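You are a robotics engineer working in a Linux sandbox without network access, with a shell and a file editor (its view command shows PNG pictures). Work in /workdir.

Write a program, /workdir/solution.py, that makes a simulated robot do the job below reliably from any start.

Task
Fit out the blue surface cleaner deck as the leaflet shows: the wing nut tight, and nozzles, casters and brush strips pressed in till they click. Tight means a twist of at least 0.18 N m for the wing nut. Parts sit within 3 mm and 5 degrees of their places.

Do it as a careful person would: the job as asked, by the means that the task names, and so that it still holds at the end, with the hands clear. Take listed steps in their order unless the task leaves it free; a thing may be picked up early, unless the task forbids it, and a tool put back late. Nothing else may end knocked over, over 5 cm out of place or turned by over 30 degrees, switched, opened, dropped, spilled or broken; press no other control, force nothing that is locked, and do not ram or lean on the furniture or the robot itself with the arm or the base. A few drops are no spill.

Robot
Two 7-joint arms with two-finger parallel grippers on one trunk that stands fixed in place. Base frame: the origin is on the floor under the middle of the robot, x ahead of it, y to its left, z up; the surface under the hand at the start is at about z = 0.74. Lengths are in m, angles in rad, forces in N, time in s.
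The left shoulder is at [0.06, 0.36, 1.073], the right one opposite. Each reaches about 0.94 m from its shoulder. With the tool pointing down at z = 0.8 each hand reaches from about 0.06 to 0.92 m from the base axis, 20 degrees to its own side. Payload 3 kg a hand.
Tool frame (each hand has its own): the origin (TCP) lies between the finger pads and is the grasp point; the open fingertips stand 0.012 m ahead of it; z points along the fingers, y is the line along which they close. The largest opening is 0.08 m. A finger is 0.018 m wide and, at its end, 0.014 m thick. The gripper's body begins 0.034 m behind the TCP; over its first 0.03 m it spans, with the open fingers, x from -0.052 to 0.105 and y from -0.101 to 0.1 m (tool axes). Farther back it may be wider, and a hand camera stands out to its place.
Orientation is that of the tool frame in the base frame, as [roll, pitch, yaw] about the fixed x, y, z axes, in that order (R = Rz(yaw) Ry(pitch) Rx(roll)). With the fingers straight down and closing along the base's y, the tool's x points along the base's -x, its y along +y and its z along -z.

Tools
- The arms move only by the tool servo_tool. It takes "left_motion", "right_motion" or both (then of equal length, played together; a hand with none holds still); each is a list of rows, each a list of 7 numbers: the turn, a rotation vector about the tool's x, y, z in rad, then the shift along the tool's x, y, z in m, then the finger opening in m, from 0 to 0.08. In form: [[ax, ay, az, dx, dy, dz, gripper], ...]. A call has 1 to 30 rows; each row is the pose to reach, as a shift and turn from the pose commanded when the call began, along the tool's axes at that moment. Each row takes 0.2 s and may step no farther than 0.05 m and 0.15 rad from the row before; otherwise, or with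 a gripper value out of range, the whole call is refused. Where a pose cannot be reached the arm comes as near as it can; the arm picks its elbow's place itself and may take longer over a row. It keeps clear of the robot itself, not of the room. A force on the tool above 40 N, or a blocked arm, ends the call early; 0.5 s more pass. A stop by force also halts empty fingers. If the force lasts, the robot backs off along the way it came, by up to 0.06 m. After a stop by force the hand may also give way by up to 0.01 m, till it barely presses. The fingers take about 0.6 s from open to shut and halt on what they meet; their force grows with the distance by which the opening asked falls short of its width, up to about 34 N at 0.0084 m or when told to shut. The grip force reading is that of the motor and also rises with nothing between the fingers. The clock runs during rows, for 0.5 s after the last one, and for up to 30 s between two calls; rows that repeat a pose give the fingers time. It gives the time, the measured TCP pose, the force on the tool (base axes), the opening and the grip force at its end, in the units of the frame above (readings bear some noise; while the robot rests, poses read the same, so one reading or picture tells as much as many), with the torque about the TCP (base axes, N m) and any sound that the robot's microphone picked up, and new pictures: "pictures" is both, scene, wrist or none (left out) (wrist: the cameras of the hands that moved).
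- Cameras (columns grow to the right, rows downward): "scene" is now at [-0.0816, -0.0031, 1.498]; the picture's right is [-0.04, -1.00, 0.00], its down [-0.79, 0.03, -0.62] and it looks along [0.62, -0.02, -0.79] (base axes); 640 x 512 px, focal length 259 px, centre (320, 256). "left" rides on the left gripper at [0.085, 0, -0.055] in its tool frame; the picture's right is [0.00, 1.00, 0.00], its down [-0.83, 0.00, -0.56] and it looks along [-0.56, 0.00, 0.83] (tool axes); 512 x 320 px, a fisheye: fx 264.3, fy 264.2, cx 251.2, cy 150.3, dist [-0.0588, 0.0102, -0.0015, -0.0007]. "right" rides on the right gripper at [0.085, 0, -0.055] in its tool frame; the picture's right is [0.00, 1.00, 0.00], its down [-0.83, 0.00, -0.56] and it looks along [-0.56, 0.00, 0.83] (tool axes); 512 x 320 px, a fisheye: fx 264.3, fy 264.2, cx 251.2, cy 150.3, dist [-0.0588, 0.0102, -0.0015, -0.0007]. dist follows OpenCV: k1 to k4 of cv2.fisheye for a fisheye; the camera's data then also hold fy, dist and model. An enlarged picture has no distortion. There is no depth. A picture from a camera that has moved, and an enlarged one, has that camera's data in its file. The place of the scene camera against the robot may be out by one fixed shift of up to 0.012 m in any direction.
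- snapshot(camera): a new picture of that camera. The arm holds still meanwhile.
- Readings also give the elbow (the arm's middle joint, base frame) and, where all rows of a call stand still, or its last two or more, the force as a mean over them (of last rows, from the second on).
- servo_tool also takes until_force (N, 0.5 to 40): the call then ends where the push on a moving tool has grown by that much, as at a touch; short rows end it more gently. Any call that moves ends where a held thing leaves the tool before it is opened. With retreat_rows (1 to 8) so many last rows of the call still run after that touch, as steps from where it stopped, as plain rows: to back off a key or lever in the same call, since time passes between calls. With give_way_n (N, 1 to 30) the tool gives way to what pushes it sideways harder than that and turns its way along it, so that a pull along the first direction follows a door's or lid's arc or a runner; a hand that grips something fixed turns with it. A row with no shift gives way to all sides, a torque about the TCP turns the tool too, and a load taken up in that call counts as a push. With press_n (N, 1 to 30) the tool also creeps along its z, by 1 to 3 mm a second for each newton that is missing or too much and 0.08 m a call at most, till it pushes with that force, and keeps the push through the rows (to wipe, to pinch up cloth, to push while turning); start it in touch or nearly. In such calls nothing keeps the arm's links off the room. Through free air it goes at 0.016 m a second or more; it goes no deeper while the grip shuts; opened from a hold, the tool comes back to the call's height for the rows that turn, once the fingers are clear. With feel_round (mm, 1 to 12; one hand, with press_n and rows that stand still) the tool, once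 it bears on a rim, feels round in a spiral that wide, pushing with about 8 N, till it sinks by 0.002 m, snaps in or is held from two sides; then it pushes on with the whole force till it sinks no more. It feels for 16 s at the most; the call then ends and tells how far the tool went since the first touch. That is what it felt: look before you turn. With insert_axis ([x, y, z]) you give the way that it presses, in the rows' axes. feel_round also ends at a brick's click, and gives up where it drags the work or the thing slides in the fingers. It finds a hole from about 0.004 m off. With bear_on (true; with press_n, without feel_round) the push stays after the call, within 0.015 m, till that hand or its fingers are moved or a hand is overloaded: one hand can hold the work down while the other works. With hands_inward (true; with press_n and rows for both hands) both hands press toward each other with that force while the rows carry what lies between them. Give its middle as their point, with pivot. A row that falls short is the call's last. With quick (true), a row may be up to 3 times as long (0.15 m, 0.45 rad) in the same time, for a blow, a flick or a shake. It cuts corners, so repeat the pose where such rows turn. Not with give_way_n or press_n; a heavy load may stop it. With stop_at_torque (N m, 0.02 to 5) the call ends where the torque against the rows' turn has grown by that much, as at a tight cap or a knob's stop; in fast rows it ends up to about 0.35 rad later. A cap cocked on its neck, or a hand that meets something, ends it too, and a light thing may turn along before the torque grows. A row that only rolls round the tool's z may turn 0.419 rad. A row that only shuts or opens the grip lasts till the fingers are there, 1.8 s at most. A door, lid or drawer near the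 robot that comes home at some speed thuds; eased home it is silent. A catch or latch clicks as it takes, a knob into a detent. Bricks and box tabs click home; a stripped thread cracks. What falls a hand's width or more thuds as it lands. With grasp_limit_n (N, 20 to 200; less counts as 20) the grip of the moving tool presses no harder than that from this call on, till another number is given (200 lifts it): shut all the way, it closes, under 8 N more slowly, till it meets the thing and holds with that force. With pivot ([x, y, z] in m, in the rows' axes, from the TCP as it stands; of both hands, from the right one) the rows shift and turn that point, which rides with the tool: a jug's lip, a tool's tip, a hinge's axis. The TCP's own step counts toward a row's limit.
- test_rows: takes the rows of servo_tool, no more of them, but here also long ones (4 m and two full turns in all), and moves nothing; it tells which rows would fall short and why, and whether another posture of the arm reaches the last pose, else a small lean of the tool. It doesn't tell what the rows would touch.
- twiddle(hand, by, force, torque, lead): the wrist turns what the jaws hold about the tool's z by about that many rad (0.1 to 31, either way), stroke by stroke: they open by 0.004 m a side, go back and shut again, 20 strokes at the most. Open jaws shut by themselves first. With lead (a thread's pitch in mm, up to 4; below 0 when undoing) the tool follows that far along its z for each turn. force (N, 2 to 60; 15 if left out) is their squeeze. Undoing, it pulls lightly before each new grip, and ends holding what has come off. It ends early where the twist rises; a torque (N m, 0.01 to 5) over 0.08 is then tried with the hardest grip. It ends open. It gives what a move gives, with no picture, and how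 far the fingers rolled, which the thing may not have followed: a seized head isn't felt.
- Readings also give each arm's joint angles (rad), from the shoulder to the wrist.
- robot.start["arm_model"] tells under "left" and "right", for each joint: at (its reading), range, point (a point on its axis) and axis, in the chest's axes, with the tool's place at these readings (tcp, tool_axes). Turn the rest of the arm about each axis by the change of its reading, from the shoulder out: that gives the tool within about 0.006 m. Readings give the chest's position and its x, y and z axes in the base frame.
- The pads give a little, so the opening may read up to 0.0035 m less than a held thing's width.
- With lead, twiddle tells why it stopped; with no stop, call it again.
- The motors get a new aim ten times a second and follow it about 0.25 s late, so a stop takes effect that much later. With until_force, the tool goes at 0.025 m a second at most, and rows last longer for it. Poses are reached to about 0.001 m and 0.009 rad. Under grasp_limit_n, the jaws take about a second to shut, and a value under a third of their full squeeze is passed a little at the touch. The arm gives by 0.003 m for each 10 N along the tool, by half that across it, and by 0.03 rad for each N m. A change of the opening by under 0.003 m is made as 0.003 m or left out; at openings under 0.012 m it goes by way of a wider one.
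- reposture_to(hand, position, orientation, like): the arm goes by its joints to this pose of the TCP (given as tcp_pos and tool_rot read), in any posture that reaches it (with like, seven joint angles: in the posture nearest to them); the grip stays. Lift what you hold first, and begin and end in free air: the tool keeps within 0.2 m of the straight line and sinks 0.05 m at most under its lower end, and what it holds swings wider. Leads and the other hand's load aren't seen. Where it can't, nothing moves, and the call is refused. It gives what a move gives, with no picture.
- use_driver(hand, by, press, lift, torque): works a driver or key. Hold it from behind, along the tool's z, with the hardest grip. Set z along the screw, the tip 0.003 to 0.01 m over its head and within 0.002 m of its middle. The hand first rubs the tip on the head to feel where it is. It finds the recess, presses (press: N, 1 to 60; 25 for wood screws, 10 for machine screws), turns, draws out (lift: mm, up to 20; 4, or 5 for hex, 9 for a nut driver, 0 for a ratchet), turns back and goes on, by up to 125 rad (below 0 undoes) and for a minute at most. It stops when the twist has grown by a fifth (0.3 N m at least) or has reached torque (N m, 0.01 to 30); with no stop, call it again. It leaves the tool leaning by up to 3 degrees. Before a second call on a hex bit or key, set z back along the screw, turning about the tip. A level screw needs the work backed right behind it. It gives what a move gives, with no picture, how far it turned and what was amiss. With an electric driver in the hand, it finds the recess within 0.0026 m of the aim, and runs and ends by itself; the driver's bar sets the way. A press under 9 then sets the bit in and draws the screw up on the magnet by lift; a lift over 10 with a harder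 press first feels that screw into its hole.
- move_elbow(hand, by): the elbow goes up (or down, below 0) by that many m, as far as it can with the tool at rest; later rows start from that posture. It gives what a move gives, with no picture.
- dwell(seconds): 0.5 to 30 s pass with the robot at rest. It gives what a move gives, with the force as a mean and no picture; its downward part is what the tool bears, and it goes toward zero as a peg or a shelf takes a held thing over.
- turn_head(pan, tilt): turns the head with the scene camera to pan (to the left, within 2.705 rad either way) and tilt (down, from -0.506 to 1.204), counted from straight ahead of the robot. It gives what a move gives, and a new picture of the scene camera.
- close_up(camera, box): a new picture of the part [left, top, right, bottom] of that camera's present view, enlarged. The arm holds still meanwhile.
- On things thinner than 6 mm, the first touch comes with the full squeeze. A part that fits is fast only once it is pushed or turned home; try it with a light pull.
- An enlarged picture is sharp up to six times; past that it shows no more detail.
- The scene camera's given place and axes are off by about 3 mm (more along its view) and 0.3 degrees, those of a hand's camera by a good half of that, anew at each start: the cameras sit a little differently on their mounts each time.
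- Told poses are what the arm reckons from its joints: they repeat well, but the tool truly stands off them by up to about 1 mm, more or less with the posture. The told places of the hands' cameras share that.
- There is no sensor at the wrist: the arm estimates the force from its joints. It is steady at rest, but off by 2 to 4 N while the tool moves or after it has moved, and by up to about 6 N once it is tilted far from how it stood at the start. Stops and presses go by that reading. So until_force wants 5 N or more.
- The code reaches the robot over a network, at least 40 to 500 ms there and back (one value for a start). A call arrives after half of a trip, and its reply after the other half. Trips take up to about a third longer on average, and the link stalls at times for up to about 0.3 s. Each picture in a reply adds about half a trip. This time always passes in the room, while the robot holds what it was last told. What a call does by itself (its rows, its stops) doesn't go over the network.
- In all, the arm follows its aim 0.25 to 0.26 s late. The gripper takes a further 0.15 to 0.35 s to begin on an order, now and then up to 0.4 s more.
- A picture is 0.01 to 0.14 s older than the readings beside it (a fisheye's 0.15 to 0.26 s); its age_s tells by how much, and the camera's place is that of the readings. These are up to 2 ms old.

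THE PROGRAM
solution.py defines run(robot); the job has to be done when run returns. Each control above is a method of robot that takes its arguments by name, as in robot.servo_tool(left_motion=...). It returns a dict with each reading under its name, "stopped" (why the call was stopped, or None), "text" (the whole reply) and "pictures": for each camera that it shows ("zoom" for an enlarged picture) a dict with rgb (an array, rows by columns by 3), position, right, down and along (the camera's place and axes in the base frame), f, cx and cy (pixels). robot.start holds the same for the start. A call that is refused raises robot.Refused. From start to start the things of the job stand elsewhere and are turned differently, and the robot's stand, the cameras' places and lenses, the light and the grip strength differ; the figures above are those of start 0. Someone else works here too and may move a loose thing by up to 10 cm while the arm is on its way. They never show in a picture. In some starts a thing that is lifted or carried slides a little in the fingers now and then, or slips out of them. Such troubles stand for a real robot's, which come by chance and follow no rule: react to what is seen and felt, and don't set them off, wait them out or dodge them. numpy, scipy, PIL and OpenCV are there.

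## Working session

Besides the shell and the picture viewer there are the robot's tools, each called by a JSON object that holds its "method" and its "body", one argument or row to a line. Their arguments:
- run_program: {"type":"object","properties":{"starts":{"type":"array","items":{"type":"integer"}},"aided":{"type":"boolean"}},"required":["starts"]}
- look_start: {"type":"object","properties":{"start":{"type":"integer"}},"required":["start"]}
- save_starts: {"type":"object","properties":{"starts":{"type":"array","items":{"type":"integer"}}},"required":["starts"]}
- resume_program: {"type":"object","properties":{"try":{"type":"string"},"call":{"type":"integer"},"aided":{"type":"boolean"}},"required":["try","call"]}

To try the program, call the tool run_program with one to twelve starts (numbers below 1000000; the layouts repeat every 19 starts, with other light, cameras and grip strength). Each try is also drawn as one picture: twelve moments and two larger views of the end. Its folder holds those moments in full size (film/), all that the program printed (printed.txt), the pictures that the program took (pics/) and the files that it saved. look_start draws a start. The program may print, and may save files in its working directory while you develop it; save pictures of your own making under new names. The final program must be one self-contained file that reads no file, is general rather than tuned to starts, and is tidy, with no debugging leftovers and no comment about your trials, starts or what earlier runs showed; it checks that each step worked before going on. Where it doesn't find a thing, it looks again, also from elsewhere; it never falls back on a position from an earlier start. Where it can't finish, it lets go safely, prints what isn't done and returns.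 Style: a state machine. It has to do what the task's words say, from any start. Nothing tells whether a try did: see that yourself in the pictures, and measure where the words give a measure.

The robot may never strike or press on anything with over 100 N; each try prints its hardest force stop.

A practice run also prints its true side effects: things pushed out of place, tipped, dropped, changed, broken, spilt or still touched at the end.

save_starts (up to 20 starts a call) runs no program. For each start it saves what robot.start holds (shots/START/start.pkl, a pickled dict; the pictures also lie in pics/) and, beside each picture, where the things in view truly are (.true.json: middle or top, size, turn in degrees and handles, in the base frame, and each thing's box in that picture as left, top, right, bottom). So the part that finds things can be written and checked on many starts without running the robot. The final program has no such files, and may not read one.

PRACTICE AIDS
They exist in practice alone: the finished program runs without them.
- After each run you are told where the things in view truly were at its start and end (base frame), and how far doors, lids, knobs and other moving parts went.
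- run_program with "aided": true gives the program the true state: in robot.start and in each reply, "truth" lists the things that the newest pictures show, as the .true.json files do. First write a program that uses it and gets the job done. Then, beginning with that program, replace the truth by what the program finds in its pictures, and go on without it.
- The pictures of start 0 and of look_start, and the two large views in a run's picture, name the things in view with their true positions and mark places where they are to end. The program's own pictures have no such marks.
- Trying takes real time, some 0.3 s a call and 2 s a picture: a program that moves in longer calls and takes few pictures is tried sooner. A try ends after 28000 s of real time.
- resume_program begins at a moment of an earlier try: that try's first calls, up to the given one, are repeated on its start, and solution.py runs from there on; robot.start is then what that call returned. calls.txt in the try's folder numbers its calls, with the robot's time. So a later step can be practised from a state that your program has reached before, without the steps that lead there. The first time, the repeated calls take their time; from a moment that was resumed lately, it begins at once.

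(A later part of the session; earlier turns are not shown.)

```bash
cd /workdir/dev; cat p1_geom.py p2_shapes.py
```

```text
"""Fits out the surface cleaner deck as its leaflet shows.

Order: bearing, spray bar, wing nut, two nozzles, four casters, four brush strips.
Things are found by colour and placed by fitting their shapes to the edges in
enlarged hand camera pictures.  A planner picks grips that clear the bench, and
stands lying parts upright by passing them from one hand to the other.  The job
itself is the state machine in the class Job at the end of the file.

Lengths are in m, except in the drawings of the shapes, which are in mm.
"""
import functools
import itertools

import cv2
import numpy as np
from scipy.spatial import ConvexHull, cKDTree
from scipy.spatial.transform import Rotation

MM = 0.001
DEG = np.pi / 180
X, Y, Z = np.eye(3)
TABLE = 0.74
HANDS = ("right", "left")
OTHER = {"left": "right", "right": "left"}


# ---------------------------------------------------------------- poses

def frame(rot=None, pos=(0, 0, 0)):
    pose = np.eye(4)
    if rot is not None:
        pose[:3, :3] = rot
    pose[:3, 3] = pos
    return pose


def shift(x=0.0, y=0.0, z=0.0):
    return frame(None, (x, y, z))


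def turn(axis, angle):
    return frame(cv2.Rodrigues(np.asarray(axis, float) * angle)[0])


def turn_about(point, rotvec):
    rot = cv2.Rodrigues(np.asarray(rotvec, float))[0]
    return frame(rot, point - rot @ point)


def inverse(pose):
    out = np.zeros_like(pose)
    rot = np.swapaxes(pose[..., :3, :3], -1, -2)
    out[..., :3, :3] = rot
    out[..., :3, 3] = -(rot @ pose[..., :3, 3:])[..., 0]
    out[..., 3, 3] = 1
    return out


def carry(pose, points):
    return np.asarray(points) @ pose[:3, :3].T + pose[:3, 3]


def rotvec_of(pose):
    return Rotation.from_matrix(pose[..., :3, :3]).as_rotvec()


def yaw_of(pose):
    return np.arctan2(pose[1, 0], pose[0, 0])


def norm(v):
    return np.linalg.norm(v, axis=-1)


def unit(v):
    v = np.asarray(v, float)
    return v / np.maximum(norm(v), 1e-12)[..., None]


def heading(angle):
    return np.array([np.cos(angle), np.sin(angle), 0.0])


def angle_between(a, b):
    return np.arccos(np.clip(np.sum(unit(a) * unit(b), axis=-1), -1, 1))


def swing(a, b):
    """The shortest turn that takes direction a to direction b."""
    axis = np.cross(a, b)
    if norm(axis) < 1e-9:
        axis = np.cross(a, X if abs(a[0]) < 0.9 else Y)
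    return turn(unit(axis), angle_between(a, b))


def gap_between(a, b):
    """Distance and angle between two poses."""
    return norm(a[:3, 3] - b[:3, 3]), norm(rotvec_of(inverse(a) @ b))


def blend(a, b, share):
    pose = a @ turn(rotvec_of(inverse(a) @ b), share)
    pose[:3, 3] = a[:3, 3] + share * (b[:3, 3] - a[:3, 3])
    return pose


def thin_out(points, spacing):
    """One of the points for each cube of that size."""
    return points[np.unique(np.floor(points / spacing).astype(int), axis=0, return_index=True)[1]]


DOWN = frame(np.diag([-1.0, 1.0, -1.0]))


# ---------------------------------------------------------------- shapes

def lathe(profile, sides=36):
    """Corners of a turned solid about z; the profile lists (radius, z)."""
    angles = (np.arange(sides) + 0.5) * 2 * np.pi / sides
    return np.array([[r * np.cos(a), r * np.sin(a), z] for r, z in profile for a in angles])


def cuboid(xs, ys, zs):
    return np.array([[x, y, z] for x in xs for y in ys for z in zs], float)


def plate(outline, ys):
    """Corners of a flat solid; the outline lists (x, z)."""
    return np.array([[x, y, z] for x, z in outline for y in ys], float)


def line(start, end, normal, dark=(0, 0, 0)):
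    """A straight edge on a face with that normal; dark points to its darker side, where that is known."""
    return [np.array([start, end, normal, dark], float)]


def arc(radius, z, normal=(0, 1), dark=(0, 0), span=(0, 2 * np.pi), pieces=36):
    """An edge round z; normal and dark are given as (outward, upward)."""
    angles = np.linspace(*span, pieces + 1)
    lines = []
    for a, b in zip(angles, angles[1:]):
        axes = np.array([heading((a + b) / 2), Z])
        lines += line(radius * heading(a) + z * Z, radius * heading(b) + z * Z, normal @ axes, dark @ axes)
    return lines


def moved(pose, lines):
    return [np.vstack([carry(pose, rows[:2]), rows[2:] @ pose[:3, :3].T]) for rows in lines]


class Solid:
    """A convex piece of a thing.  Drawn pieces give edges to fit; painted ones bear the thing's colour."""

    def __init__(self, corners, painted=False, drawn=True, hides=True):
        self.hull = ConvexHull(np.asarray(corners, float) * MM)
        self.corners = self.hull.points[self.hull.vertices]
        self.planes = np.unique(np.round(self.hull.equations, 7), axis=0)
        self.painted, self.drawn, self.hides = painted, drawn, hides

    def holds(self, points, depth):
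        return (points @ self.planes[:, :3].T + self.planes[:, 3]).max(axis=1) < -depth

    def edges(self):
        hull = self.hull
        for i, neighbours in enumerate(hull.neighbors):
            for k, j in enumerate(neighbours):
                a, b = hull.equations[i, :3], hull.equations[j, :3]
                if i < j and a @ b < 0.9999:
                    p, q = hull.points[np.delete(hull.simplices[i], k)]
                    yield p, q, a, b

    def skin(self, spacing):
        points = []
        for a, b, c in self.hull.points[self.hull.simplices]:
            n = int(max(norm(b - a), norm(c - a), norm(c - b)) / spacing) + 1
            i, j = np.nonzero(np.add.outer(np.arange(n + 1), np.arange(n + 1)) <= n)
            points.append(a + np.outer(i / n, b - a) + np.outer(j / n, c - a))
        return np.concatenate(points)

    def blocks(self, points, eye):
        """Which points this solid hides from the eye."""
        height = points @ self.planes[:, :3].T + self.planes[:, 3] + 0.15 * MM
        climb = (eye @ self.planes[:, :3].T + self.planes[:, 3]) - height
        with np.errstate(divide="ignore", invalid="ignore"):
            crossing = -height / climb
        enter = np.where(climb < 0, crossing, 0).max(axis=1)
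        leave = np.where(climb > 0, crossing, 1).min(axis=1)
        return np.maximum(enter, 0) < np.minimum(leave, 1)


class Screen:
    """Solids that hide what lies behind them."""

    def __init__(self, solids):
        self.solids, self.hiders = solids, [solid for solid in solids if solid.hides]
        self.middles = np.array([solid.corners.mean(axis=0) for solid in self.hiders]).reshape(-1, 3)
        self.radii = np.array([norm(solid.corners - middle).max() for solid, middle in zip(self.hiders, self.middles)])

    def hidden(self, points, eye):
        blocked, ahead = np.zeros(len(points), bool), self.middles - eye
        crossed = np.sum(ahead ** 2, axis=1) - (unit(points - eye) @ ahead.T) ** 2 < self.radii ** 2
        for solid, near in zip(self.hiders, crossed.T):
            if near.any():
                blocked[near] |= solid.blocks(points[near], eye)
        return blocked


class Shape(Screen):
    """A rigid thing: convex solids, further lines that show on it, a cloud of surface points and spots of paint."""

    def __init__(self, solids, lines=(), step=1.0, spacing=2.5, bulk=None, paint=()):
        super().__init__(solids)
        edges = [(p, q, a, b, np.zeros(3), a @ b < 0.93) for s in solids if s.drawn for p, q, a, b in s.edges()]
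        edges += [(p * MM, q * MM, n, n, dark, True) for p, q, n, dark in lines]
        rows = []
        for p, q, a, b, dark, crease in edges:
            count = max(1, round(norm(q - p) / (step * MM)))
            for share in (np.arange(count) + 0.5) / count:
                rows.append([*(p + share * (q - p)), *unit(q - p), *a, *b, *dark, crease, norm(q - p) / count])
        rows = np.array(rows).reshape(-1, 17)
        for solid in self.hiders:
            rows = rows[~solid.holds(rows[:, :3], 0.2 * MM)]
        self.points, self.along, self.face_a, self.face_b, self.dark = np.split(rows[:, :15], 5, axis=1)
        self.crease, self.weight = rows[:, 15] > 0, rows[:, 16] / (step * MM)
        bulk = bulk or solids
        self.corners = np.concatenate([s.corners for s in bulk])
        self.cloud = thin_out(np.concatenate([s.skin(spacing * MM * 0.7) for s in bulk]), spacing * MM)
        self.centre = (self.corners.min(axis=0) + self.corners.max(axis=0)) / 2
        self.radius = norm(self.corners - self.centre).max()
        paint = [np.reshape(paint, (-1, 3)) * MM] + [s.skin(self.radius / 16) for s in solids if s.painted]
        self.paint = thin_out(np.concatenate(paint), self.radius / 12)
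        self.paint = self.paint[::len(self.paint) // 250 + 1]

    def visible(self, eye):
        """Numbers of the edge samples that show from an eye in the shape's own frame."""
        sight = eye - self.points
        a, b = np.sum(sight * self.face_a, axis=1) > 0, np.sum(sight * self.face_b, axis=1) > 0
        shown = np.nonzero((a != b) | (a & self.crease))[0]
        return shown[~self.hidden(self.points[shown], eye)]


# ---------------------------------------------------------------- the parts, as they sit when fitted (z up)

ALONG_X, ALONG_Y = turn(Y, np.pi / 2), turn(X, np.pi / 2)
STRIP_RADIUS, STRIP_HALF = 128, 43.9 * DEG


def bearing_shape():
    lines = [edge for r in (8.8, 10.3, 13.7) for edge in arc(r, 9) + arc(r, 0, (0, -1))]
    return Shape([Solid(lathe([(15.4, 0), (16, 0.6), (16, 8.4), (15.4, 9)]))], lines, paint=lathe([(12, 0), (12, 9)]))


def bar_shape():
    solids = [Solid(cuboid((-15, 15), (-13, 13), (0, 16))),
              Solid(carry(shift(z=8) @ ALONG_X, lathe([(6, -85), (6, 85)], 24)))]
    lines = []
    for side in (-1, 1):
        solids.append(Solid(lathe([(9.5, 0.5), (9.5, 18)]) + [92 * side, 0, 0], painted=True))
        lines += moved(shift(92 * side), arc(6.1, 18, pieces=24))
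        for z, normal in ((16, Z), (0, -Z)):
            lines += line((-6.5, 4.7 * side, z), (6.5, 4.7 * side, z), normal)
            lines += line((6.5 * side, -4.7, z), (6.5 * side, 4.7, z), normal)
    return Shape(solids, lines, step=1.5)


def nut_shape():
    wing = np.array([(6, 1.5), (12.2, 2.5), (20, 13), (19.1, 20), (13.3, 20), (6, 9.6)])
    solids = [Solid(plate(wing * [side, 1], (-2.2, 2.2)), painted=True) for side in (-1, 1)]
    hub = Solid(lathe([(7, 0), (7.5, 0.5), (7.5, 10.5), (7, 11)]), painted=True)
    return Shape([hub] + solids, arc(4.2, 11, pieces=18) + arc(4.2, 0, (0, -1), pieces=18), step=0.7, spacing=2)


def nozzle_shape():
    return Shape([Solid(lathe([(10.6, 0), (10.6, 12), (8.4, 14)]), painted=True),
                  Solid(lathe([(3.5, -13), (4.5, -12), (4.5, 0.5)], 24)),
                  Solid(lathe([(4.2, 13), (4.2, 14.5)], 24))], step=0.7, spacing=2)


def caster_shape():
    hub = shift(5, 0, 29) @ ALONG_Y
    cheek = [(-10.4, 5), (10.4, 5), (11, 32), (5, 36), (-1, 32)]
    return Shape([Solid(carry(hub, lathe([(15.4, -8), (18, -6), (18, 6), (15.4, 8)], 48)), painted=True),
                  Solid(lathe([(12.4, 0), (13, 0.6), (13, 6.1), (12.4, 6.7)])),
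                  Solid(lathe([(4, -18), (5, -17), (5, 0.5)], 24)),
                  Solid(plate(cheek, (9.5, 11.7))), Solid(plate(cheek, (-11.7, -9.5)))])


def strip_shape():
    """The origin is the centre of its curve, at the level of its foot; its middle lies on +x."""
    span, inner, outer = (-STRIP_HALF, STRIP_HALF), STRIP_RADIUS - 4, STRIP_RADIUS + 4
    angles = np.linspace(*span, 13)
    solids, lines = [], []
    for radii, zs in (((inner, outer), (0, 18)), ((inner + 1.5, outer - 1.5), (18, 36))):
        for ends in zip(angles, angles[1:]):
            corners = [r * heading(a) + z * Z for r in radii for a in ends for z in zs]
            solids.append(Solid(corners, painted=True, drawn=False, hides=False))
    for radius, side in ((inner, -1), (outer, 1)):
        lines += arc(radius, 0.3, (side, 0), (0, 1), span, 60)
    for side in (-1, 1):
        way, normal = heading(side * STRIP_HALF), heading(side * (STRIP_HALF + np.pi / 2))
        lines += line(inner * way + 0.3 * Z, outer * way + 0.3 * Z, normal, Z)
        for radius in (inner, outer):
            lines += line(radius * way + Z, radius * way + 17 * Z, Z)
    return Shape(solids, lines, step=2, spacing=3)


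# ---------------------------------------------------------------- the deck and what stands round it

RIM, SOCKET_TOP, SOCKET_RADIUS, DECK_FLOOR = 80, 66, 165, 46
LUGS = [turn(Z, a * DEG) for a in (45, 135, 225, 315)]


def rim_lines():
    return [edge for r in (119.6, 122.3, 133.6, 136.2) for edge in arc(r, RIM, pieces=180)]


def socket_solid(pose):
    return Solid(carry(pose, lathe([(12, 43), (12, SOCKET_TOP)])))


def spindle_solids():
    return [Solid(lathe([(19, DECK_FLOOR), (19, 51), (18, 52)])),
            Solid(lathe([(7.5, 51), (7.5, 59.7), (6.2, 61)])),
            Solid(np.vstack([cuboid((-6, 6), (-4.2, 4.2), (60, 75.8)), cuboid((-4.8, 4.8), (-3, 3), (77,))])),
            Solid(lathe([(3, 76), (3, 87.6), (2, 89)], 24))]


def deck_shape():
    """The origin is on the bench under the spindle; x is the long side of the spindle's key."""
    lugs = [lug @ shift(SOCKET_RADIUS) for lug in LUGS]
    lines = rim_lines() + [edge for lug in lugs for edge in moved(lug, arc(6.1, SOCKET_TOP, pieces=18))]
    solids = [socket_solid(lug) for lug in lugs]
    solids.append(Solid(lathe([(136, 42), (136, DECK_FLOOR)], 72), painted=True, drawn=False))
    for a in np.arange(36) * 10 * DEG:
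        wall = [r * heading(a + d) + z * Z for r in (119, 136.8) for d in (0, 10 * DEG) for z in (42, RIM)]
        solids.append(Solid(wall, drawn=False))
    for lug in LUGS:
        solids += [Solid(carry(lug, cuboid(*box)), drawn=False)
                   for box in (((123, 177), (-18, 18), (0, 42)), ((0, 180), (-21, 21), (0, 4)), ((135, 155), (-3, 3), (42, 63)))]
    shade = Solid(lathe([(142, 0), (142, 0.5)]), drawn=False, hides=False)
    return Shape(solids + [shade], lines, step=4, spacing=4, bulk=solids + spindle_solids())


BLOCK_HOLES = [(x, y) for x in (-30, 30) for y in (-68, 0, 68)]


def block_shape():
    holes = [edge for x, y in BLOCK_HOLES for edge in moved(shift(x, y), arc(5.3, 22, dark=(-1, 0), pieces=12))]
    return Shape([Solid(cuboid((-60, 60), (-100, 100), (0, 22)), painted=True)], holes, step=4, spacing=4)


def leaflet_shape():
    """The origin is the middle of the panel's foot; it leans back along x."""
    panel = Solid(plate([(0, 2), (3, 0), (152, 263), (149, 265)], (-210, 210)), painted=True)
    prop = Solid(plate([(0, 0), (190, 0), (95, 160)], (-210, 210)), drawn=False, hides=False)
    return Shape([panel], step=8, spacing=8, bulk=[panel, prop])


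SHAPES = {"bearing": bearing_shape(), "bar": bar_shape(), "nut": nut_shape(), "nozzle": nozzle_shape(),
          "caster": caster_shape(), "strip": strip_shape(), "block": block_shape(), "deck": deck_shape(),
          "leaflet": leaflet_shape(), "spindle": Shape(spindle_solids(), step=0.8),
          "socket": Shape([socket_solid(np.eye(4))], arc(6.1, SOCKET_TOP, pieces=18), step=0.7),
          "bar end": Shape([Solid(lathe([(9.5, 0.5), (9.5, 18)]))], arc(6.1, 18, pieces=18), step=0.7),
          "clutter": Shape([Solid(lathe([(25, 0), (25, 70)]))], step=8, spacing=4)}
```

```bash
cd /workdir/dev; cat p3_fit.py p3_more.py
```

```text
# ---------------------------------------------------------------- pictures

# Ranges of hue, saturation and lightness; the bench has lightness 1.
COLOURS = {"red": ((-20, 10), (0.33, 1), (0.3, 9)), "green": ((100, 160), (0.47, 1), (0.25, 9)),
           "brass": ((35, 64), (0.56, 1), (0.4, 9)), "wood": ((12, 44), (0.16, 0.68), (0.5, 9)),
           "blue": ((205, 240), (0.4, 1), (0.3, 9)), "black": ((0, 360), (0, 0.45), (0, 0.6)),
           "white": ((0, 360), (0, 0.3), (1.25, 9))}


def camera_pose(picture):
    axes = np.array([picture["right"], picture["down"], picture["along"]], float).T
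    return frame(Rotation.from_matrix(axes).as_matrix(), picture["position"])


class View:
    """A picture without distortion, with its camera's pose and the things that hide parts of it."""

    def __init__(self, picture, pose, screens=()):
        self.rgb = np.asarray(picture["rgb"])
        self.f = picture["f"]
        self.middle = np.array([picture["cx"], picture["cy"]]) - 0.5
        self.size = np.array(self.rgb.shape[1::-1])
        self.pose, self.eye = pose, pose[:3, 3]
        self.screens, self.known = list(screens), []
        self.slopes = {}

    def project(self, points):
        local = (np.asarray(points) - self.eye) @ self.pose[:3, :3]
        return self.middle + self.f * local[..., :2] / np.maximum(local[..., 2:], 1e-3)

    def on_level(self, pixels, z):
        """Where the rays through these pixels meet a level plane."""
        flat = (np.asarray(pixels, float) - self.middle) / self.f
        rays = np.concatenate([flat, np.ones_like(flat[..., :1])], axis=-1) @ self.pose[:3, :3].T
        return self.eye + rays * ((z - self.eye[2]) / np.minimum(rays[..., 2:], -1e-3))

    def shows(self, points, owner=None):
        """Which points are in the picture and hidden by nothing, leaving aside the shape that they belong to."""
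        pixels = self.project(points)
        shown = np.all((pixels >= 2) & (pixels <= self.size - 3), axis=-1)
        for shape, pose in self.screens:
            if shape is not owner:
                back = inverse(pose)
                shown[shown] = ~shape.hidden(carry(back, points[shown]), carry(back, self.eye))
        return shown

    def scale(self, point):
        """Pixels to the metre at that point."""
        return self.f / max(norm(point - self.eye), 0.02)

    def masks(self):
        """For each colour, where the picture has it.  Colours are judged against the grey of the bench."""
        soft = cv2.GaussianBlur(self.rgb.astype(np.float32), (0, 0), 0.7) + 1
        width, height = self.size // 5
        inner = soft[height:-height, width:-width]
        plain = inner[(np.ptp(inner, axis=2) < 0.2 * inner.max(axis=2)) & (inner.max(axis=2) > 50)]
        grey = np.median(plain, axis=0) if len(plain) > 2000 else np.float32(110)
        hue, depth, light = cv2.split(cv2.cvtColor(soft / grey, cv2.COLOR_RGB2HSV))
        masks = {colour: ((hue - hues[0]) % 360 <= hues[1] - hues[0]) & (depth >= depths[0]) & (depth <= depths[1])
                 & (light >= lights[0]) & (light <= lights[1]) for colour, (hues, depths, lights) in COLOURS.items()}
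        widest = int(min(0.055 * self.scale(self.on_level(self.size / 2, TABLE)), 250))
        masks["black"] &= light < 0.58 * cv2.morphologyEx(light, cv2.MORPH_CLOSE, np.ones((widest, widest)))
        return masks

    def outline(self, shape, pose, grow=0.0):
        """The pixels that a thing covers."""
        mask = np.zeros(self.size[::-1], np.uint8)
        for solid in shape.solids:
            corners = carry(pose, solid.corners)
            if ((corners - self.eye) @ self.pose[:3, 2]).min() > 0.01:
                cv2.fillConvexPoly(mask, cv2.convexHull(np.round(self.project(corners)).astype(np.int32)), 1)
        return cv2.distanceTransform(1 - mask, cv2.DIST_L2, 3) <= grow * self.scale(self.on_level(self.size / 2, TABLE))

    def covered(self, shape):
        """The pixels of the things of that shape which are known already."""
        return np.any([self.outline(shape, pose, 3 * MM) for other, pose in self.known if other is shape], axis=0)

    def blobs(self, colour, z, skip=False):
        """The patches of a colour, large ones first: the middle pixel of each, and its area at about that height."""
        mask = (self.masks[colour] & ~np.asarray(skip)).astype(np.uint8)
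        _, _, stats, middles = cv2.connectedComponentsWithStats(cv2.morphologyEx(mask, cv2.MORPH_CLOSE, np.ones((3, 3))))
        return [(middle, count / self.scale(self.on_level(middle, z)) ** 2)
                for middle, count in sorted(zip(middles[1:], stats[1:, 4]), key=lambda blob: -blob[1]) if count > 5]

    def slope(self, blur):
        """The picture's slopes along its columns and rows, at about that blur."""
        level = int(np.clip(round(2 * np.log2(max(blur, 0.7))), -1, 7))
        if level not in self.slopes:
            sigma = 2 ** (level / 2)
            soft = cv2.GaussianBlur(self.rgb.astype(np.float32), (0, 0), sigma)
            gain = np.hypot(sigma, 1.0) * 2.5 / 8
            self.slopes[level] = [cv2.Sobel(soft, cv2.CV_32F, *d) * gain for d in ((1, 0), (0, 1))]
        return self.slopes[level]


def sample(image, pixels):
    pixels = pixels.astype(np.float32)
    return cv2.remap(image, pixels[..., 0], pixels[..., 1], cv2.INTER_LINEAR, borderMode=cv2.BORDER_REPLICATE)


class Match:
    """The picture's edges next to the edges of a shape at a pose."""

    def __init__(self, shape, pose, view, reach):
        shown = shape.visible(carry(inverse(pose), view.eye))
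        self.whole = shape.weight[shown].sum()
        shown = shown[view.shows(carry(pose, shape.points[shown]), shape)]
        self.view, self.local, self.shown = view, shape.points[shown], shape.weight[shown].sum()
        scale = view.scale(carry(pose, shape.centre))
        points = carry(pose, self.local)
        pixels = view.project(points)
        along, dark = (view.project(points + way[shown] @ pose[:3, :3].T * 1e-4) - pixels
                       for way in (shape.along, shape.dark))
        self.share = shape.weight[shown] * np.minimum(norm(along) / 1e-4 / scale, 1)
        along = unit(along)
        self.across = along[:, ::-1] * [1, -1]
        self.span = max(reach * scale, 2.0)
        self.edge, self.clear = pixels, np.zeros(len(pixels))
        if len(pixels):
            self.search(pixels, along, np.sign(np.sum(dark * self.across, axis=1)))

    def search(self, pixels, along, dark_side):
        steps = np.linspace(-1, 1, 21) * self.span
        probes = pixels[:, None] + steps[None, :, None] * self.across[:, None]
        dx, dy = (sample(s, probes) for s in self.view.slope(self.span / 7))
        square, aslant = (dx * d[:, 0, None, None] + dy * d[:, 1, None, None] for d in (self.across, along))
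        square, aslant = norm(square) * (square.sum(axis=2) * dark_side[:, None] <= 0), norm(aslant)
        rise = square[:, 1:-1]
        peak = (rise >= square[:, :-2]) & (rise > square[:, 2:]) & (rise > 9) & (rise > 1.6 * aslant[:, 1:-1])
        merit = peak * rise / (rise + 40) * np.exp(-0.5 * (steps[1:-1] / (0.6 * self.span)) ** 2)
        rows, best = np.arange(len(pixels)), merit.argmax(axis=1) + 1
        before, at, after = (square[rows, best + k] for k in (-1, 0, 1))
        between = np.clip(0.5 * (before - after) / np.minimum(before - 2 * at + after, -1e-6), -0.5, 0.5)
        self.edge = pixels + (steps[best] + between * (steps[1] - steps[0]))[:, None] * self.across
        self.clear = (merit.max(axis=1) > 0) * at / (at + 20)

    def misses(self, pose):
        return np.sum((self.edge - self.view.project(carry(pose, self.local))) * self.across, axis=1)

    def equations(self, pose, centre):
        """Normal equations for a small turn about the centre and a shift."""
        points, rot = carry(pose, self.local), self.view.pose[:3, :3]
        local = (points - self.view.eye) @ rot
        depth = local[:, 2:]
        pull = np.hstack([self.across, -np.sum(self.across * local[:, :2], axis=1, keepdims=True) / depth])
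        pull = pull * self.view.f / depth @ rot.T
        rows, miss = np.hstack([np.cross(points - centre, pull), pull]), self.misses(pose)
        weight = self.share * self.clear / (1 + (miss / (0.3 * self.span)) ** 2) ** 2 / (0.5 * self.span) ** 2
        return rows.T @ (rows * weight[:, None]), rows.T @ (miss * weight)


class Fit:
    """A pose fitted to pictures: score is the share of the edges in view that were found, seen the share in view."""

    def __init__(self, shape, guess, views, leeway, reaches, axes=None):
        """leeway: how far the guess may be out, as three turns and three shifts along these axes."""
        basis = np.kron(np.eye(2), np.eye(3) if axes is None else axes[:3, :3])
        stiffness = basis @ np.diag(1 / np.square(leeway)) @ basis.T
        pose, home = guess, carry(guess, shape.centre)
        for reach in reaches:
            matches = [Match(shape, pose, view, reach * MM) for view in views]
            for _ in range(3):
                centre = carry(pose, shape.centre)
                lhs = stiffness.copy()
                rhs = -stiffness @ np.concatenate([rotvec_of(pose @ inverse(guess)), centre - home])
                for match in matches:
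                    a, b = match.equations(pose, centre)
                    lhs, rhs = lhs + a, rhs + b
                step = np.linalg.solve(lhs, rhs)
                pose = shift(*step[3:]) @ turn_about(centre, step[:3]) @ pose
        found = sum((m.share * (m.clear > 0) * (np.abs(m.misses(pose)) < 0.45 * m.span)).sum() for m in matches)
        self.pose, self.matches = pose, matches
        self.score = found / max(sum(m.share.sum() for m in matches), 1e-6)
        self.seen = sum(m.shown for m in matches) / max(sum(m.whole for m in matches), 1e-6)


# ---------------------------------------------------------------- telling things by colour and outline

def resting(shape, down):
    """The shape as it rests on the side that faces about that way, with its lowest point at z = 0."""
    planes = ConvexHull(shape.corners).equations
    climb = planes[:, :3] @ unit(down)
    depth = -(planes[:, :3] @ shape.cloud.mean(axis=0) + planes[:, 3])
    pose = swing(planes[(climb / depth).argmax(), :3], -Z)
    return shift(z=-carry(pose, shape.corners)[:, 2].min()) @ pose


class Looks:
    """How a kind of thing shows: a patch of colour with an area in a range (mm2) round a mark.

    It rests on one of the sides that are listed, the likely ones first; None stands for its stem in a hole.
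    It looks the same again after a turn by period.  Grain is the size of the finest detail that tells,
    and least is the merit from which on a fit counts.
    """

    def __init__(self, kind, colour, mark, areas, sides, grain, least, period=360):
        self.shape, self.colour, self.mark, self.least = SHAPES[kind], colour, np.array(mark) * MM, least
        self.areas, self.grain, self.period = np.array(areas) * MM ** 2, grain * MM, period * DEG
        self.rests = [[np.eye(4) if down is None else resting(self.shape, down) for down in group] for group in sides]

    def paint_share(self, pose, view):
        """How much of the thing's paint shows where it should, and how many spots of it should show."""
        spots = carry(pose, self.shape.paint[~self.shape.hidden(self.shape.paint, carry(inverse(pose), view.eye))])
        pixels = np.round(view.project(spots[view.shows(spots, self.shape)])).astype(int)
        near = cv2.dilate(view.masks[self.colour].astype(np.uint8), np.ones((3, 3)))
        return near[pixels[:, 1], pixels[:, 0]].sum() / max(len(pixels), 1), len(pixels)

    def evidence(self, view, grain):
        """Maps of where an edge of each of eight directions, or else the paint, lies within grain pixels."""
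        dx, dy = view.slope(grain / 3)
        most = (dx * dx + dy * dy).argmax(axis=2)[..., None]
        dx, dy = (np.take_along_axis(d, most, axis=2)[..., 0] for d in (dx, dy))
        steep, way = np.hypot(dx, dy), np.arctan2(dy, dx)
        maps = [np.minimum(steep / 22, 1) * (steep > 8) * (np.abs(np.cos(way - k * np.pi / 8)) > 0.93) for k in range(8)]
        reach = cv2.getStructuringElement(cv2.MORPH_ELLIPSE, (2 * int(grain / 2) + 1,) * 2)
        maps = [cv2.dilate(m.astype(np.float32), reach) for m in maps] + [view.masks[self.colour]]
        return np.pad(np.array(maps, np.float32) * ~view.covered(self.shape), ((0, 0), (1, 1), (1, 1)))

    def guesses(self, view, pixel, floor, rests, slack):
        """Poses on that floor with the mark within slack of the pixel, the most promising first."""
        shape, found = self.shape, []
        scale = view.scale(view.on_level(pixel, floor))
        grain = max(self.grain * scale, 2)
        maps = self.evidence(view, grain)
        steps = np.arange(-np.ceil(slack * scale / grain), np.ceil(slack * scale / grain) + 1) * grain
        shifts = cuboid(steps, steps, (0,))[:, :2]
        turns = int(self.period * norm(shape.corners - self.mark).max() * scale / grain / 1.5) + 1
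        for rest, yaw in itertools.product(rests, np.arange(turns) * self.period / turns):
            pose = shift(z=floor) @ turn(Z, yaw) @ rest
            mark = carry(pose, self.mark)
            pose = shift(*view.on_level(pixel, mark[2]) - mark) @ pose
            eye = carry(inverse(pose), view.eye)
            shown, paint = shape.visible(eye), shape.paint[~shape.hidden(shape.paint, eye)]
            shown = shown[::len(shown) // 150 + 1]
            pixels = view.project(carry(pose, np.vstack([shape.points[shown], paint])))
            along = view.project(carry(pose, shape.points[shown] + shape.along[shown] * 1e-4)) - pixels[:len(shown)]
            ways = np.round(np.arctan2(along[:, 1], along[:, 0]) * 8 / np.pi + 4).astype(int) % 8
            at = np.clip(np.round(pixels + shifts[:, None]).astype(int), -1, view.size) + 1
            hits = maps[np.append(ways, [8] * len(paint)).astype(int), at[..., 1], at[..., 0]]
            merit = 2 * hits[:, :len(shown)].mean(axis=1) + hits[:, len(shown):].sum(axis=1) / max(len(paint), 1)
            pose = shift(*view.on_level(pixel + shifts[merit.argmax()], mark[2]) - carry(pose, self.mark)) @ pose
            found.append((merit.max(), pose))
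        return [pose for _, pose in sorted(found, key=lambda guess: -guess[0])]

    def settle(self, guess, views, slack):
        """The fit of a thing that rests on something level, and its merit."""
        reaches = [reach for reach in (24, 12, 6, 3, 1.5, 0.8) if 0.3 * self.grain <= reach * MM <= 1.5 * slack]
        tilt = 0.3 * MM / self.shape.radius
        fit = Fit(self.shape, guess, views, [tilt, tilt, slack / self.shape.radius, slack, slack, 0.2 * MM], reaches)
        paint = max(self.paint_share(fit.pose, view)[0] for view in views)
        fit.merit = fit.score * min(0.6 + 0.6 * paint, 1) * min(fit.seen / 0.5, 1)
        return fit

    def polish(self, fit, views):
        """Tries for a better fit from the pose found, and from slightly turned ones."""
        centre = carry(fit.pose, self.shape.centre)
        for way in (0, 1, -1):
            guess = turn_about(centre, Z * way * self.grain / self.shape.radius) @ fit.pose
            fit = max(fit, self.settle(guess, views, self.grain), key=lambda fit: fit.merit)
        return fit

    def search(self, view, pixel, floors, slack):
        """The best fit of the thing with its mark within slack of the pixel."""
        best = None
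        for rests in self.rests:
            for floor in floors:
                tried = []
                for guess in self.guesses(view, pixel, floor, rests, slack):
                    if len(tried) < 3 or len(tried) < 6 and all(gap_between(guess, other)[1] > 0.3 for other in tried):
                        tried.append(guess)
                fit = max((self.settle(guess, [view], 2 * self.grain) for guess in tried), key=lambda fit: fit.merit)
                fit = self.polish(fit, [view])
                best = fit if best is None or fit.merit > best.merit else best
            if best.merit > 0.55:
                break
        return best

    def spill(self, pose, view):
        """How much of the thing's surroundings has its colour too."""
        around = view.outline(self.shape, pose, 3 * self.grain) & ~view.outline(self.shape, pose, self.grain)
        around &= ~view.covered(self.shape)
        return view.masks[self.colour][around].sum() / max(around.sum(), 1)


LOOKS = {kind: Looks(kind, *rest) for kind, *rest in (
    ("bearing", "red", (0, 0, 9), (25, 600), [[-Z]], 2, 0.38, 0),
    ("caster", "red", (5, 0, 31), (150, 3000), [[Y, -Y], [None, X, -X]], 2.5, 0.39),
    ("nozzle", "green", (0, 0, 7), (50, 1000), [[X], [None, Z, X - Z / 2]], 2, 0.39),
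    ("nut", "brass", (0, 0, 9), (25, 900), [[Y], [-Z, Z, Y + X / 3, Y - X / 3]], 2, 0.39),
    ("bar", "brass", (92, 0, 12), (25, 700), [[-Z], [Z, Y]], 3, 0.31),
    ("strip", "black", (115, 0, 16), (500, 16000), [[-Z], [Z, X, -X]], 4, 0.75),
    ("block", "wood", (0, 0, 22), (6000, 45000), [[-Z]], 5, 0.5, 180),
    ("deck", "blue", (0, 0, 55), (30000, 120000), [[-Z]], 4, 0.3, 90),
    ("leaflet", "white", (78, 0, 135), (40000, 300000), [[None]], 10, 0.5))}
```

```bash
cd /workdir/dev; cat p4_arm.py p5_rig.py p6_room.py
```

```text
# ---------------------------------------------------------------- an arm's joints

def spins(axis, angles):
    skew = np.cross(np.eye(3), axis)
    angles = np.asarray(angles)[..., None, None]
    return np.eye(3) + np.sin(angles) * skew + (1 - np.cos(angles)) * (skew @ skew)


def spun(rots, vectors):
    return (rots @ vectors[..., None])[..., 0]


def angle_about(axis, a, b):
    """The turn about the axis that brings a nearest to b."""
    return np.arctan2(np.cross(a, b) @ axis, np.sum(a * b, axis=-1) - (a @ axis) * (b @ axis))


def two_turns(outer, inner, a, b):
    """Both pairs of angles, along a new first axis, that take a to b about two axes at right angles."""
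    along_outer, along_inner = b @ outer, a @ inner
    rest = np.sum(b * b, axis=-1) - along_outer ** 2 - along_inner ** 2
    rest = np.sqrt(np.where(rest > 0, rest, np.nan))
    between = (along_outer[..., None] * outer + along_inner[..., None] * inner
               + np.stack([rest, -rest])[..., None] * np.cross(outer, inner))
    return angle_about(outer, between, b), angle_about(inner, a, between)


class Arm:
    """Kinematics of one arm, in the base frame."""

    def __init__(self, start, hand):
        model = start["arm_model"][hand]
        chest = frame(np.transpose(start["chest axes"]), start["chest position"])
        self.zero, self.range = np.array(model["at"]), np.array(model["range"])
        self.points, self.axes = carry(chest, model["point"]), unit(np.array(model["axis"]) @ chest[:3, :3].T)
        self.tool = chest @ frame(Rotation.from_matrix(np.transpose(model["tool_axes"])).as_matrix(), model["tcp"])
        self.shoulder, self.elbow, self.wrist = self.points[[1, 3, 5]]
        self.points[6] += self.axes[6] * ((self.wrist - self.points[6]) @ self.axes[6])
        self.side = np.sign(self.shoulder[1])

    def motion(self, joint, change):
        pose = np.zeros(np.shape(change) + (4, 4))
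        pose[..., :3, :3] = spins(self.axes[joint], change)
        pose[..., :3, 3] = self.points[joint] - pose[..., :3, :3] @ self.points[joint]
        pose[..., 3, 3] = 1
        return pose

    def chain(self, joints):
        """For postures of any leading shape: a point on each joint's axis, the axes, and the tool's pose."""
        pose, points, axes = np.eye(4), [], []
        for k in range(7):
            pose = pose @ self.motion(k, joints[..., k] - self.zero[k])
            points.append(pose[..., :3, :3] @ self.points[k] + pose[..., :3, 3])
            axes.append(pose[..., :3, :3] @ self.axes[k])
        return np.stack(points, axis=-2), np.stack(axes, axis=-2), pose @ self.tool

    def room(self, joints):
        """The least distance of any joint from its stop; the stretched elbow counts as one."""
        room = np.minimum(joints - self.range[:, 0], self.range[:, 1] - joints).min(axis=-1)
        return np.minimum(room, joints[..., 3] - 0.55)

    def postures(self, pose, margin=0.12, count=96):
        """All postures that reach the pose, one family for each of count angles of the last joint."""
        last = np.linspace(*self.range[6], count) - self.zero[6]
        rest = pose @ inverse(self.tool) @ self.motion(6, -last)
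        span = norm(rest[:, :3, :3] @ self.wrist + rest[:, :3, 3] - self.shoulder)
        upper, fore = self.shoulder - self.elbow, self.wrist - self.elbow
        cosine = (upper @ upper + fore @ fore - span ** 2) / (2 * norm(upper) * norm(fore))
        near = np.abs(cosine) < 1
        last, rest = last[near], rest[near]
        bend = angle_about(self.axes[3], fore, upper) % (2 * np.pi) - np.arccos(cosine[near])
        from_elbow = spun(spins(self.axes[3], -bend), upper) - fore
        from_hand = spun(inverse(rest), np.append(self.shoulder, 1))[:, :3] - self.wrist
        roll, tilt = two_turns(self.axes[4], self.axes[5], from_hand, from_elbow)
        lower = spins(self.axes[3], bend) @ spins(self.axes[4], roll) @ spins(self.axes[5], tilt)
        ball = rest[:, :3, :3] @ np.swapaxes(lower, -1, -2)
        aim = ball @ self.axes[2]
        pan, lift = two_turns(self.axes[0], self.axes[1], np.broadcast_to(self.axes[2], aim.shape), aim)
        left = np.swapaxes(spins(self.axes[0], pan) @ spins(self.axes[1], lift), -1, -2) @ ball
        twist = angle_about(self.axes[2], self.axes[1], left @ self.axes[1])
        joints = np.stack(np.broadcast_arrays(pan, lift, twist, bend, roll, tilt, last), axis=-1).reshape(-1, 7)
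        joints = joints[np.isfinite(joints).all(axis=1)] + self.zero
        middle = self.range.mean(axis=1)
        joints = (joints - middle + np.pi) % (2 * np.pi) - np.pi + middle
        return joints[self.room(joints) > margin]

    def strain(self, joints):
        """How awkward postures are: near the stops, or with the elbow low or toward the other arm."""
        elbow = self.chain(joints)[0][..., 3, :] - self.shoulder
        room = np.minimum(joints - self.range[:, 0], self.range[:, 1] - joints)
        return (np.sum(np.maximum(0.6 - room, 0) ** 2, axis=-1) * 4 + np.maximum(0.9 - joints[..., 3], 0) ** 2 * 8
                + 0.1 * (joints[..., 2] ** 2 + joints[..., 4] ** 2) + 6 * np.maximum(0.1 - elbow[..., 2], 0)
                + 4 * np.maximum(-0.15 - self.side * elbow[..., 1], 0))

    def track(self, joints, pose, margin=0.12):
        """The postures that small joint changes lead to from these, and whether they reach the pose."""
        for _ in range(6):
            points, axes, tool = self.chain(joints)
            miss = np.concatenate([pose[:3, 3] - tool[:, :3, 3], 0.3 * rotvec_of(pose @ inverse(tool))], axis=1)
            if np.all(norm(miss) < 0.5 * MM):
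                break
            rates = np.concatenate([np.cross(axes, tool[:, None, :3, 3] - points), 0.3 * axes], axis=2)
            damped = np.swapaxes(rates, 1, 2) @ rates + 1e-4 * np.eye(6)
            joints = joints + np.clip((rates @ np.linalg.solve(damped, miss[..., None]))[..., 0], -0.4, 0.4)
        return joints, (norm(miss) < 2 * MM) & (self.room(joints) > margin)


# ---------------------------------------------------------------- the robot's controls, in terms of poses

OPEN = 0.08


class Setback(Exception):
    """Something went otherwise than planned."""


def fisheye_pixel(picture, local):
    """Where a hand camera shows a point that is given in its own axes."""
    off = np.arctan2(norm(local[:2]), local[2])
    bent = off * (1 + sum(k * off ** (2 * n + 2) for n, k in enumerate(picture["dist"])))
    return np.array([picture["cx"], picture["cy"]]) + picture["f"] * bent * unit(local[:2])


def pad_shape():
    """The edges of the open finger pads that face the hand camera."""
    pad = (line((8.9, 9.5, -5.7), (8.9, 9.5, 9), X, -Y) + line((8.9, 2, -6.2), (8.9, 8.5, -6.2), X, -Z)
           + line((-8.9, 2, -6.2), (-8.9, 6.5, -6.2), -Z, X))
    lines = [edge * [1, side, 1] for edge in moved(shift(y=OPEN / MM / 2), pad) for side in (1, -1)]
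    return Shape([Solid(cuboid((-9, 9), (-1, 1), (-6, 12)), drawn=False, hides=False)], lines, step=0.5)


class Load:
    """A thing in a hand: the grip, and the width that the fingers read when they took it."""

    def __init__(self, thing, grip, width):
        self.thing, self.grip, self.width = thing, grip, width


class Rig:
    def __init__(self, robot):
        self.robot, self.reading = robot, dict(robot.start)
        self.lenses = robot.start["pictures"]
        self.arms = {hand: Arm(robot.start, hand) for hand in HANDS}
        self.opening = {hand: OPEN for hand in HANDS}
        self.mount = {hand: inverse(self.tool(hand)) @ camera_pose(self.lenses[hand]) for hand in HANDS}
        self.loads, self.clicks = {}, 0

    def call(self, control, **arguments):
        reply = getattr(self.robot, control)(**arguments)
        self.reading.update(reply)
        self.clicks += any(word in line for line in reply["text"].splitlines() if "heard" in line
                           for word in ("snap", "click"))
        for hand, load in self.loads.items():
            if self.width(hand) < min(load.width / 2, 4 * MM):
                raise Setback(f"the {load.thing.kind} has slipped out of the {hand} hand")
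        return reply

    def tool(self, hand):
        return frame(Rotation.from_euler("xyz", self.reading[hand + "_tool_rot"]).as_matrix(),
                     self.reading[hand + "_tcp_pos"])

    def joints(self, hand):
        return np.array(self.reading[hand + "_joint angles"])

    def width(self, hand):
        return self.reading[hand + "_grip_width"]

    def load_pose(self, hand):
        return self.tool(hand) @ inverse(self.loads[hand].grip.pose)

    def screens(self):
        """The hands and their loads, as they hide things from a camera."""
        return ([(hand_shape(self.width(hand)), self.tool(hand)) for hand in HANDS]
                + [(load.thing.shape, self.load_pose(hand)) for hand, load in self.loads.items()])

    def play(self, hand, poses, openings=None, **options):
        """One row for each of these poses."""
        steps = inverse(self.tool(hand)) @ np.array(poses)
        openings = np.clip(np.broadcast_to(self.opening[hand] if openings is None else openings, len(steps)), 0, OPEN)
        self.opening[hand] = openings[-1]
        rows = np.column_stack([rotvec_of(steps), steps[:, :3, 3], openings])
        return self.call("servo_tool", **{hand + "_motion": rows.tolist()}, **options)

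    def glide(self, hand, *goals, step=0.04, rest=1, opening=None, **options):
        """Moves the tool along straight lines through these poses.  Only a touch that is asked for may stop it."""
        path = [self.tool(hand)]
        for goal in goals:
            start = path[-1]
            distance, angle = gap_between(start, goal)
            count = int(max(distance / step, angle / min(0.13, 8 * step))) + 1
            path += [blend(start, goal, (k + 1) / count) for k in range(count)]
        path = path[1:] + path[-1:] * rest
        for first in range(0, len(path), 30):
            if self.play(hand, path[first:first + 30], opening, **options)["stopped"]:
                break
        distance, angle = gap_between(self.tool(hand), goals[-1])
        if not options and (distance > 8 * MM or angle > 5 * DEG):
            raise Setback(f"the {hand} hand did not get where it was sent")
        return distance

    def stay(self, hand, rows=1, opening=None, **options):
        """Rows that stand still: to work the fingers, or to press."""
        return self.play(hand, [self.tool(hand)] * rows, opening, **options)

    def swing_to(self, hand, pose, joints, most=1.5):
        """Goes to the pose by the joints, in pieces in which none of them turns by more than most."""
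        start = self.joints(hand)
        count = int(np.abs(joints - start).max() / most) + 1
        for k in range(1, count + 1):
            like = start + (joints - start) * k / count
            goal = pose if k == count else self.arms[hand].chain(like)[2]
            try:
                reply = self.call("reposture_to", hand=hand, position=goal[:3, 3].tolist(), like=like.tolist(),
                                  orientation=Rotation.from_matrix(goal[:3, :3]).as_euler("xyz").tolist())
            except self.robot.Refused:
                if most > 0.5:
                    return self.swing_to(hand, pose, joints, most / 2)
                self.glide(hand, goal)
            else:
                if reply["stopped"]:
                    raise Setback(f"the {hand} arm was stopped on its way")

    def enlarge(self, camera, middle, half):
        """An enlarged part of a camera's picture."""
        size = np.array(self.lenses[camera]["rgb"].shape[1::-1])
        half = np.minimum(half, size / 2)
        middle = np.clip(middle, half, size - half)
        box = np.round([*(middle - half), *(middle + half)]).astype(int).tolist()
        return self.call("close_up", camera=camera, box=box)["pictures"]["zoom"]

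    def camera(self, hand):
        return self.tool(hand) @ self.mount[hand]

    def look(self, hand, point, radius):
        """A view of all within that radius of the point."""
        camera, lens = self.camera(hand), self.lenses[hand]
        local = carry(inverse(camera), point)
        half = np.clip(lens["f"] * np.arctan(radius / norm(local)), 30, 165)
        return View(self.enlarge(hand, fisheye_pixel(lens, local), np.array([half, 0.625 * half])), camera)

    def calibrate(self, hand):
        """Finds how the hand camera truly sits, from where it shows the open finger pads."""
        views = []
        for side in (-1, 1):
            local = carry(inverse(self.mount[hand]), [0, side * (OPEN / 2 + 4 * MM), 0])
            picture = dict(self.enlarge(hand, fisheye_pixel(self.lenses[hand], local), np.array([45, 45])))
            rgb = np.asarray(picture["rgb"], float)
            picture["rgb"] = 3 * np.minimum(rgb, 2.2 * np.percentile(rgb.mean(axis=2), 6) + 15)
            views.append(View(picture, self.mount[hand]))
        fit = Fit(pad_shape(), np.eye(4), views, [3 * MM] * 6, (7, 4, 2, 1, 0.5))
        self.mount[hand] = inverse(fit.pose) @ self.mount[hand]


# ---------------------------------------------------------------- keeping clear of things

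# Boxes in the tool frame, in mm: x from, to; y from, to; z from, to; the margin to keep.  The hand is the
# same on both sides of y = 0.  The first three are a finger, whose y counts from the face of its pad.
HAND_BOXES = MM * np.array([(-9, 9, 0, 14.5, -6.2, 12.2, 0.9), (-10, 10, 0, 21, -15, -6, 1.5),
                            (-10.5, 10.5, 0, 26.5, -35, -15, 1.5), (-21, 21, 0, 101, -110, -34, 4),
                            (-32, 32, 0, 101, -110, -70, 5), (-53, -20, 0, 17, -100, -44, 5),
                            (76, 99, 0, 13, -85, -50, 5), (95, 112, 0, 13, -85, -60, 5),
                            (20, 90, 0, 13, -100, -72, 5), (-62, 62, 0, 62, -155, -107, 8),
                            (-48, 48, 0, 48, -250, -107, 8)])
MARGINS = HAND_BOXES[:, 6]
LINK_RADIUS = 0.075


def hand_boxes(opening, shut=None):
    """Low and high corners of the hand's boxes; the fingers fill their way from opening to shut."""
    low, high = HAND_BOXES[:, 0:6:2].copy(), HAND_BOXES[:, 1:6:2].copy()
    low[:3, 1] += (opening if shut is None else shut) / 2
    high[:3, 1] += opening / 2
    return low, high


def hand_corners(opening):
    low, high = hand_boxes(opening)
    picks = cuboid((0, 1), (0, 1), (0, 1))
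    corners = low[:, None] + picks * (high - low)[:, None]
    return np.concatenate([corners, corners * [1, -1, 1]], axis=1)


@functools.lru_cache(maxsize=64)
def hand_cloud(opening_mm):
    """Points on the hand's surface, in the tool frame."""
    clouds = []
    for k, (low, high) in enumerate(zip(*hand_boxes(opening_mm * MM))):
        counts = ((high - low) / (3 * MM if k < 3 else 9 * MM)).astype(int) + 2
        grid = cuboid(*(np.linspace(a, b, n) for a, b, n in zip(low, high, counts)))
        clouds.append(grid[np.any((grid == low) | (grid == high), axis=1)])
    cloud = np.concatenate(clouds)
    return np.concatenate([cloud, cloud * [1, -1, 1]])


def hand_gaps(local, opening, shut=None):
    """For each of the hand's boxes, the distance of the nearest of these points of the tool frame; inside, below 0."""
    local = local[(np.abs(local[:, 0] - 0.025) < 0.11) & (np.abs(local[:, 1]) < 0.125) & (local[:, 2] < 0.035)]
    if not len(local):
        return np.full(len(HAND_BOXES), 0.03)
    local = np.column_stack([local[:, 0], np.abs(local[:, 1]), local[:, 2]]).T.astype(np.float32)
    low, high = (corner.astype(np.float32)[..., None] for corner in hand_boxes(opening, shut))
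    low[3:, 1] = -1
    beyond = np.maximum(low - local, local - high)
    outside = np.maximum(beyond, 0)
    return (np.sqrt(np.sum(outside * outside, axis=1)) + np.minimum(beyond.max(axis=1), 0)).min(axis=1)


def hand_shape(opening):
    """The fingers as they hide things from a camera."""
    outline = [(0, 12.2), (13, 12.2), (15, -6), (26.5, -24), (26.5, -36), (0, -36)]
    fingers = [[(x, side * (y + opening / MM / 2), z) for x in (-9.6, 9.6) for y, z in outline] for side in (-1, 1)]
    body = cuboid((-21, 21), (-101, 101), (-110, -35))
    return Screen([Solid(corners) for corners in fingers + [body]])


def link_points(arm, joints):
    """Middles of balls that cover an arm from its shoulder to its wrist."""
    points = arm.chain(joints)[0][..., [1, 2, 3, 5, 6], :]
    shares = np.array([0.25, 0.5, 0.75, 1.0])[:, None, None]
    between = points[..., None, :-1, :] * (1 - shares) + points[..., None, 1:, :] * shares
    return between.reshape(*points.shape[:-2], -1, 3)


class Thing:
    def __init__(self, kind, pose):
        self.kind, self.shape, self.pose, self.fitted = kind, SHAPES[kind], pose, False

    @property
    def centre(self):
        return carry(self.pose, self.shape.centre)

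    def cloud(self):
        return carry(self.pose, self.shape.cloud)


class Room:
    """What a hand, its load and its arm have to keep clear of."""

    def __init__(self, table, clouds):
        self.table = table
        self.cloud = np.concatenate([np.empty((0, 3)), *clouds])
        self.tree, self.columns = cKDTree(self.cloud), self.cloud.T.astype(np.float32)

    def hand_room(self, tool, opening, shut=None):
        """The least distance between the hand and anything, less the margins."""
        lowest = (hand_corners(opening) @ tool[2, :3]).min(axis=1) + tool[2, 3] - self.table
        back = inverse(tool).astype(np.float32)
        gaps = hand_gaps((back[:3, :3] @ self.columns + back[:3, 3:]).T, opening, shut)
        return (np.minimum(gaps, lowest + 2 * MM * (np.arange(len(gaps)) == 0)) - MARGINS).min()

    def gap(self, points, most=0.03):
        return min(self.tree.query(points, distance_upper_bound=most)[0].min(), most)

    def arm_clear(self, arm, joints):
        balls = link_points(arm, joints)
        near = self.tree.query(balls, distance_upper_bound=LINK_RADIUS)[0] < LINK_RADIUS
        return ~(near | (balls[..., 2] < self.table + LINK_RADIUS + 0.01)).any(axis=-1)


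# ---------------------------------------------------------------- ways to hold the parts

PAD = cuboid((-8.9, 8.9), (0,), (-6.2, 12.2)) * MM


class Grip:
    """The tool's pose in a part's frame.  Only a fitting grip may put the part in its place."""

    def __init__(self, pose, spot, width, cost, fitting):
        self.pose, self.spot, self.width, self.cost, self.fitting = pose, spot, width, cost, fitting

    def moved_to(self, pose):
        return Grip(pose, self.spot, self.width, self.cost, self.fitting)

    @property
    def awkwardness(self):
        """What speaks against fitting the part with this grip."""
        return self.cost + 2 * (tilt_of(self.pose) / (30 * DEG)) ** 2


def grips_at(spot, closings, width, cost, fitting=False, low=-99, high=99, step=15):
    """Grips that close on the spot along these lines, from all sides, with the pads between low and high in z."""
    grips = []
    for closing in closings:
        first = -Z if abs(closing[2]) < 0.9 else X
        first = unit(first - closing * (first @ closing))
        for pitch in np.arange(0, 360, step) * DEG:
            along = spins(closing, pitch) @ first
            for across in (closing, -closing):
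                rot = np.column_stack([np.cross(across, along), across, along])
                heights = PAD @ rot[2] / MM
                tcp = np.array([*spot[:2], np.clip(spot[2], low - heights.min(), high - heights.max())])
                grips.append(Grip(frame(rot, tcp * MM), np.array(spot) * MM, width * MM, cost,
                                  fitting and along[2] < -0.65))
    return grips


def all_round(count):
    return [heading(k * np.pi / count) for k in range(count)]


def strip_grips(angle):
    way = heading(angle * DEG)
    return (grips_at(way * STRIP_RADIUS + 16 * Z, [way], 8, abs(angle) / 8, abs(angle) < 30, low=12)
            + grips_at(way * STRIP_RADIUS + 18 * Z, [Z], 37, 2 + abs(angle) / 20))


GRIPS = {
    "bearing": grips_at((0, 0, 5), all_round(12), 32, 0, True, low=1.2),
    "bar": (grips_at((0, 0, 8), [Y], 26, 0, True, low=1.5)
            + [grip for x in (-50, 50) for grip in grips_at((x, 0, 8), [Y, Z], 12, 2)]),
    "nut": (grips_at((0, 0, 8), [Y], 15, 0, True, low=4) + grips_at((0, 0, 14), [X], 40, 0.3, True, low=3)
            + grips_at((0, 0, 10), [X], 40, 0, step=7.5) + grips_at((0, 0, 7), [Z], 15, 1.5)),
    "nozzle": (grips_at((0, 0, 7), all_round(6), 21.2, 0, True, low=2)
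               + grips_at((0, 0, -7), all_round(6), 9, 0, high=-1.5) + grips_at((0, 0, 0.7), [Z], 27.5, 1.5)),
    "caster": (grips_at((0, 0, 27), [Y], 23.4, 0, True) + grips_at((5, 0, 29), [X], 36, 0.7, True)
               + grips_at((0, 0, -10), all_round(6), 10, 0, high=-1.5) + grips_at((2, 0, 14.5), [Z], 65, 2)
               + [grip for angle in (-45, -22, 22) for grip in grips_at((5, 0, 29), [spins(Y, angle * DEG) @ X], 36, 1.5)]),
    "strip": [grip for angle in (0, -12, 12, -24, 24, -36, 36) for grip in strip_grips(angle)],
}
```

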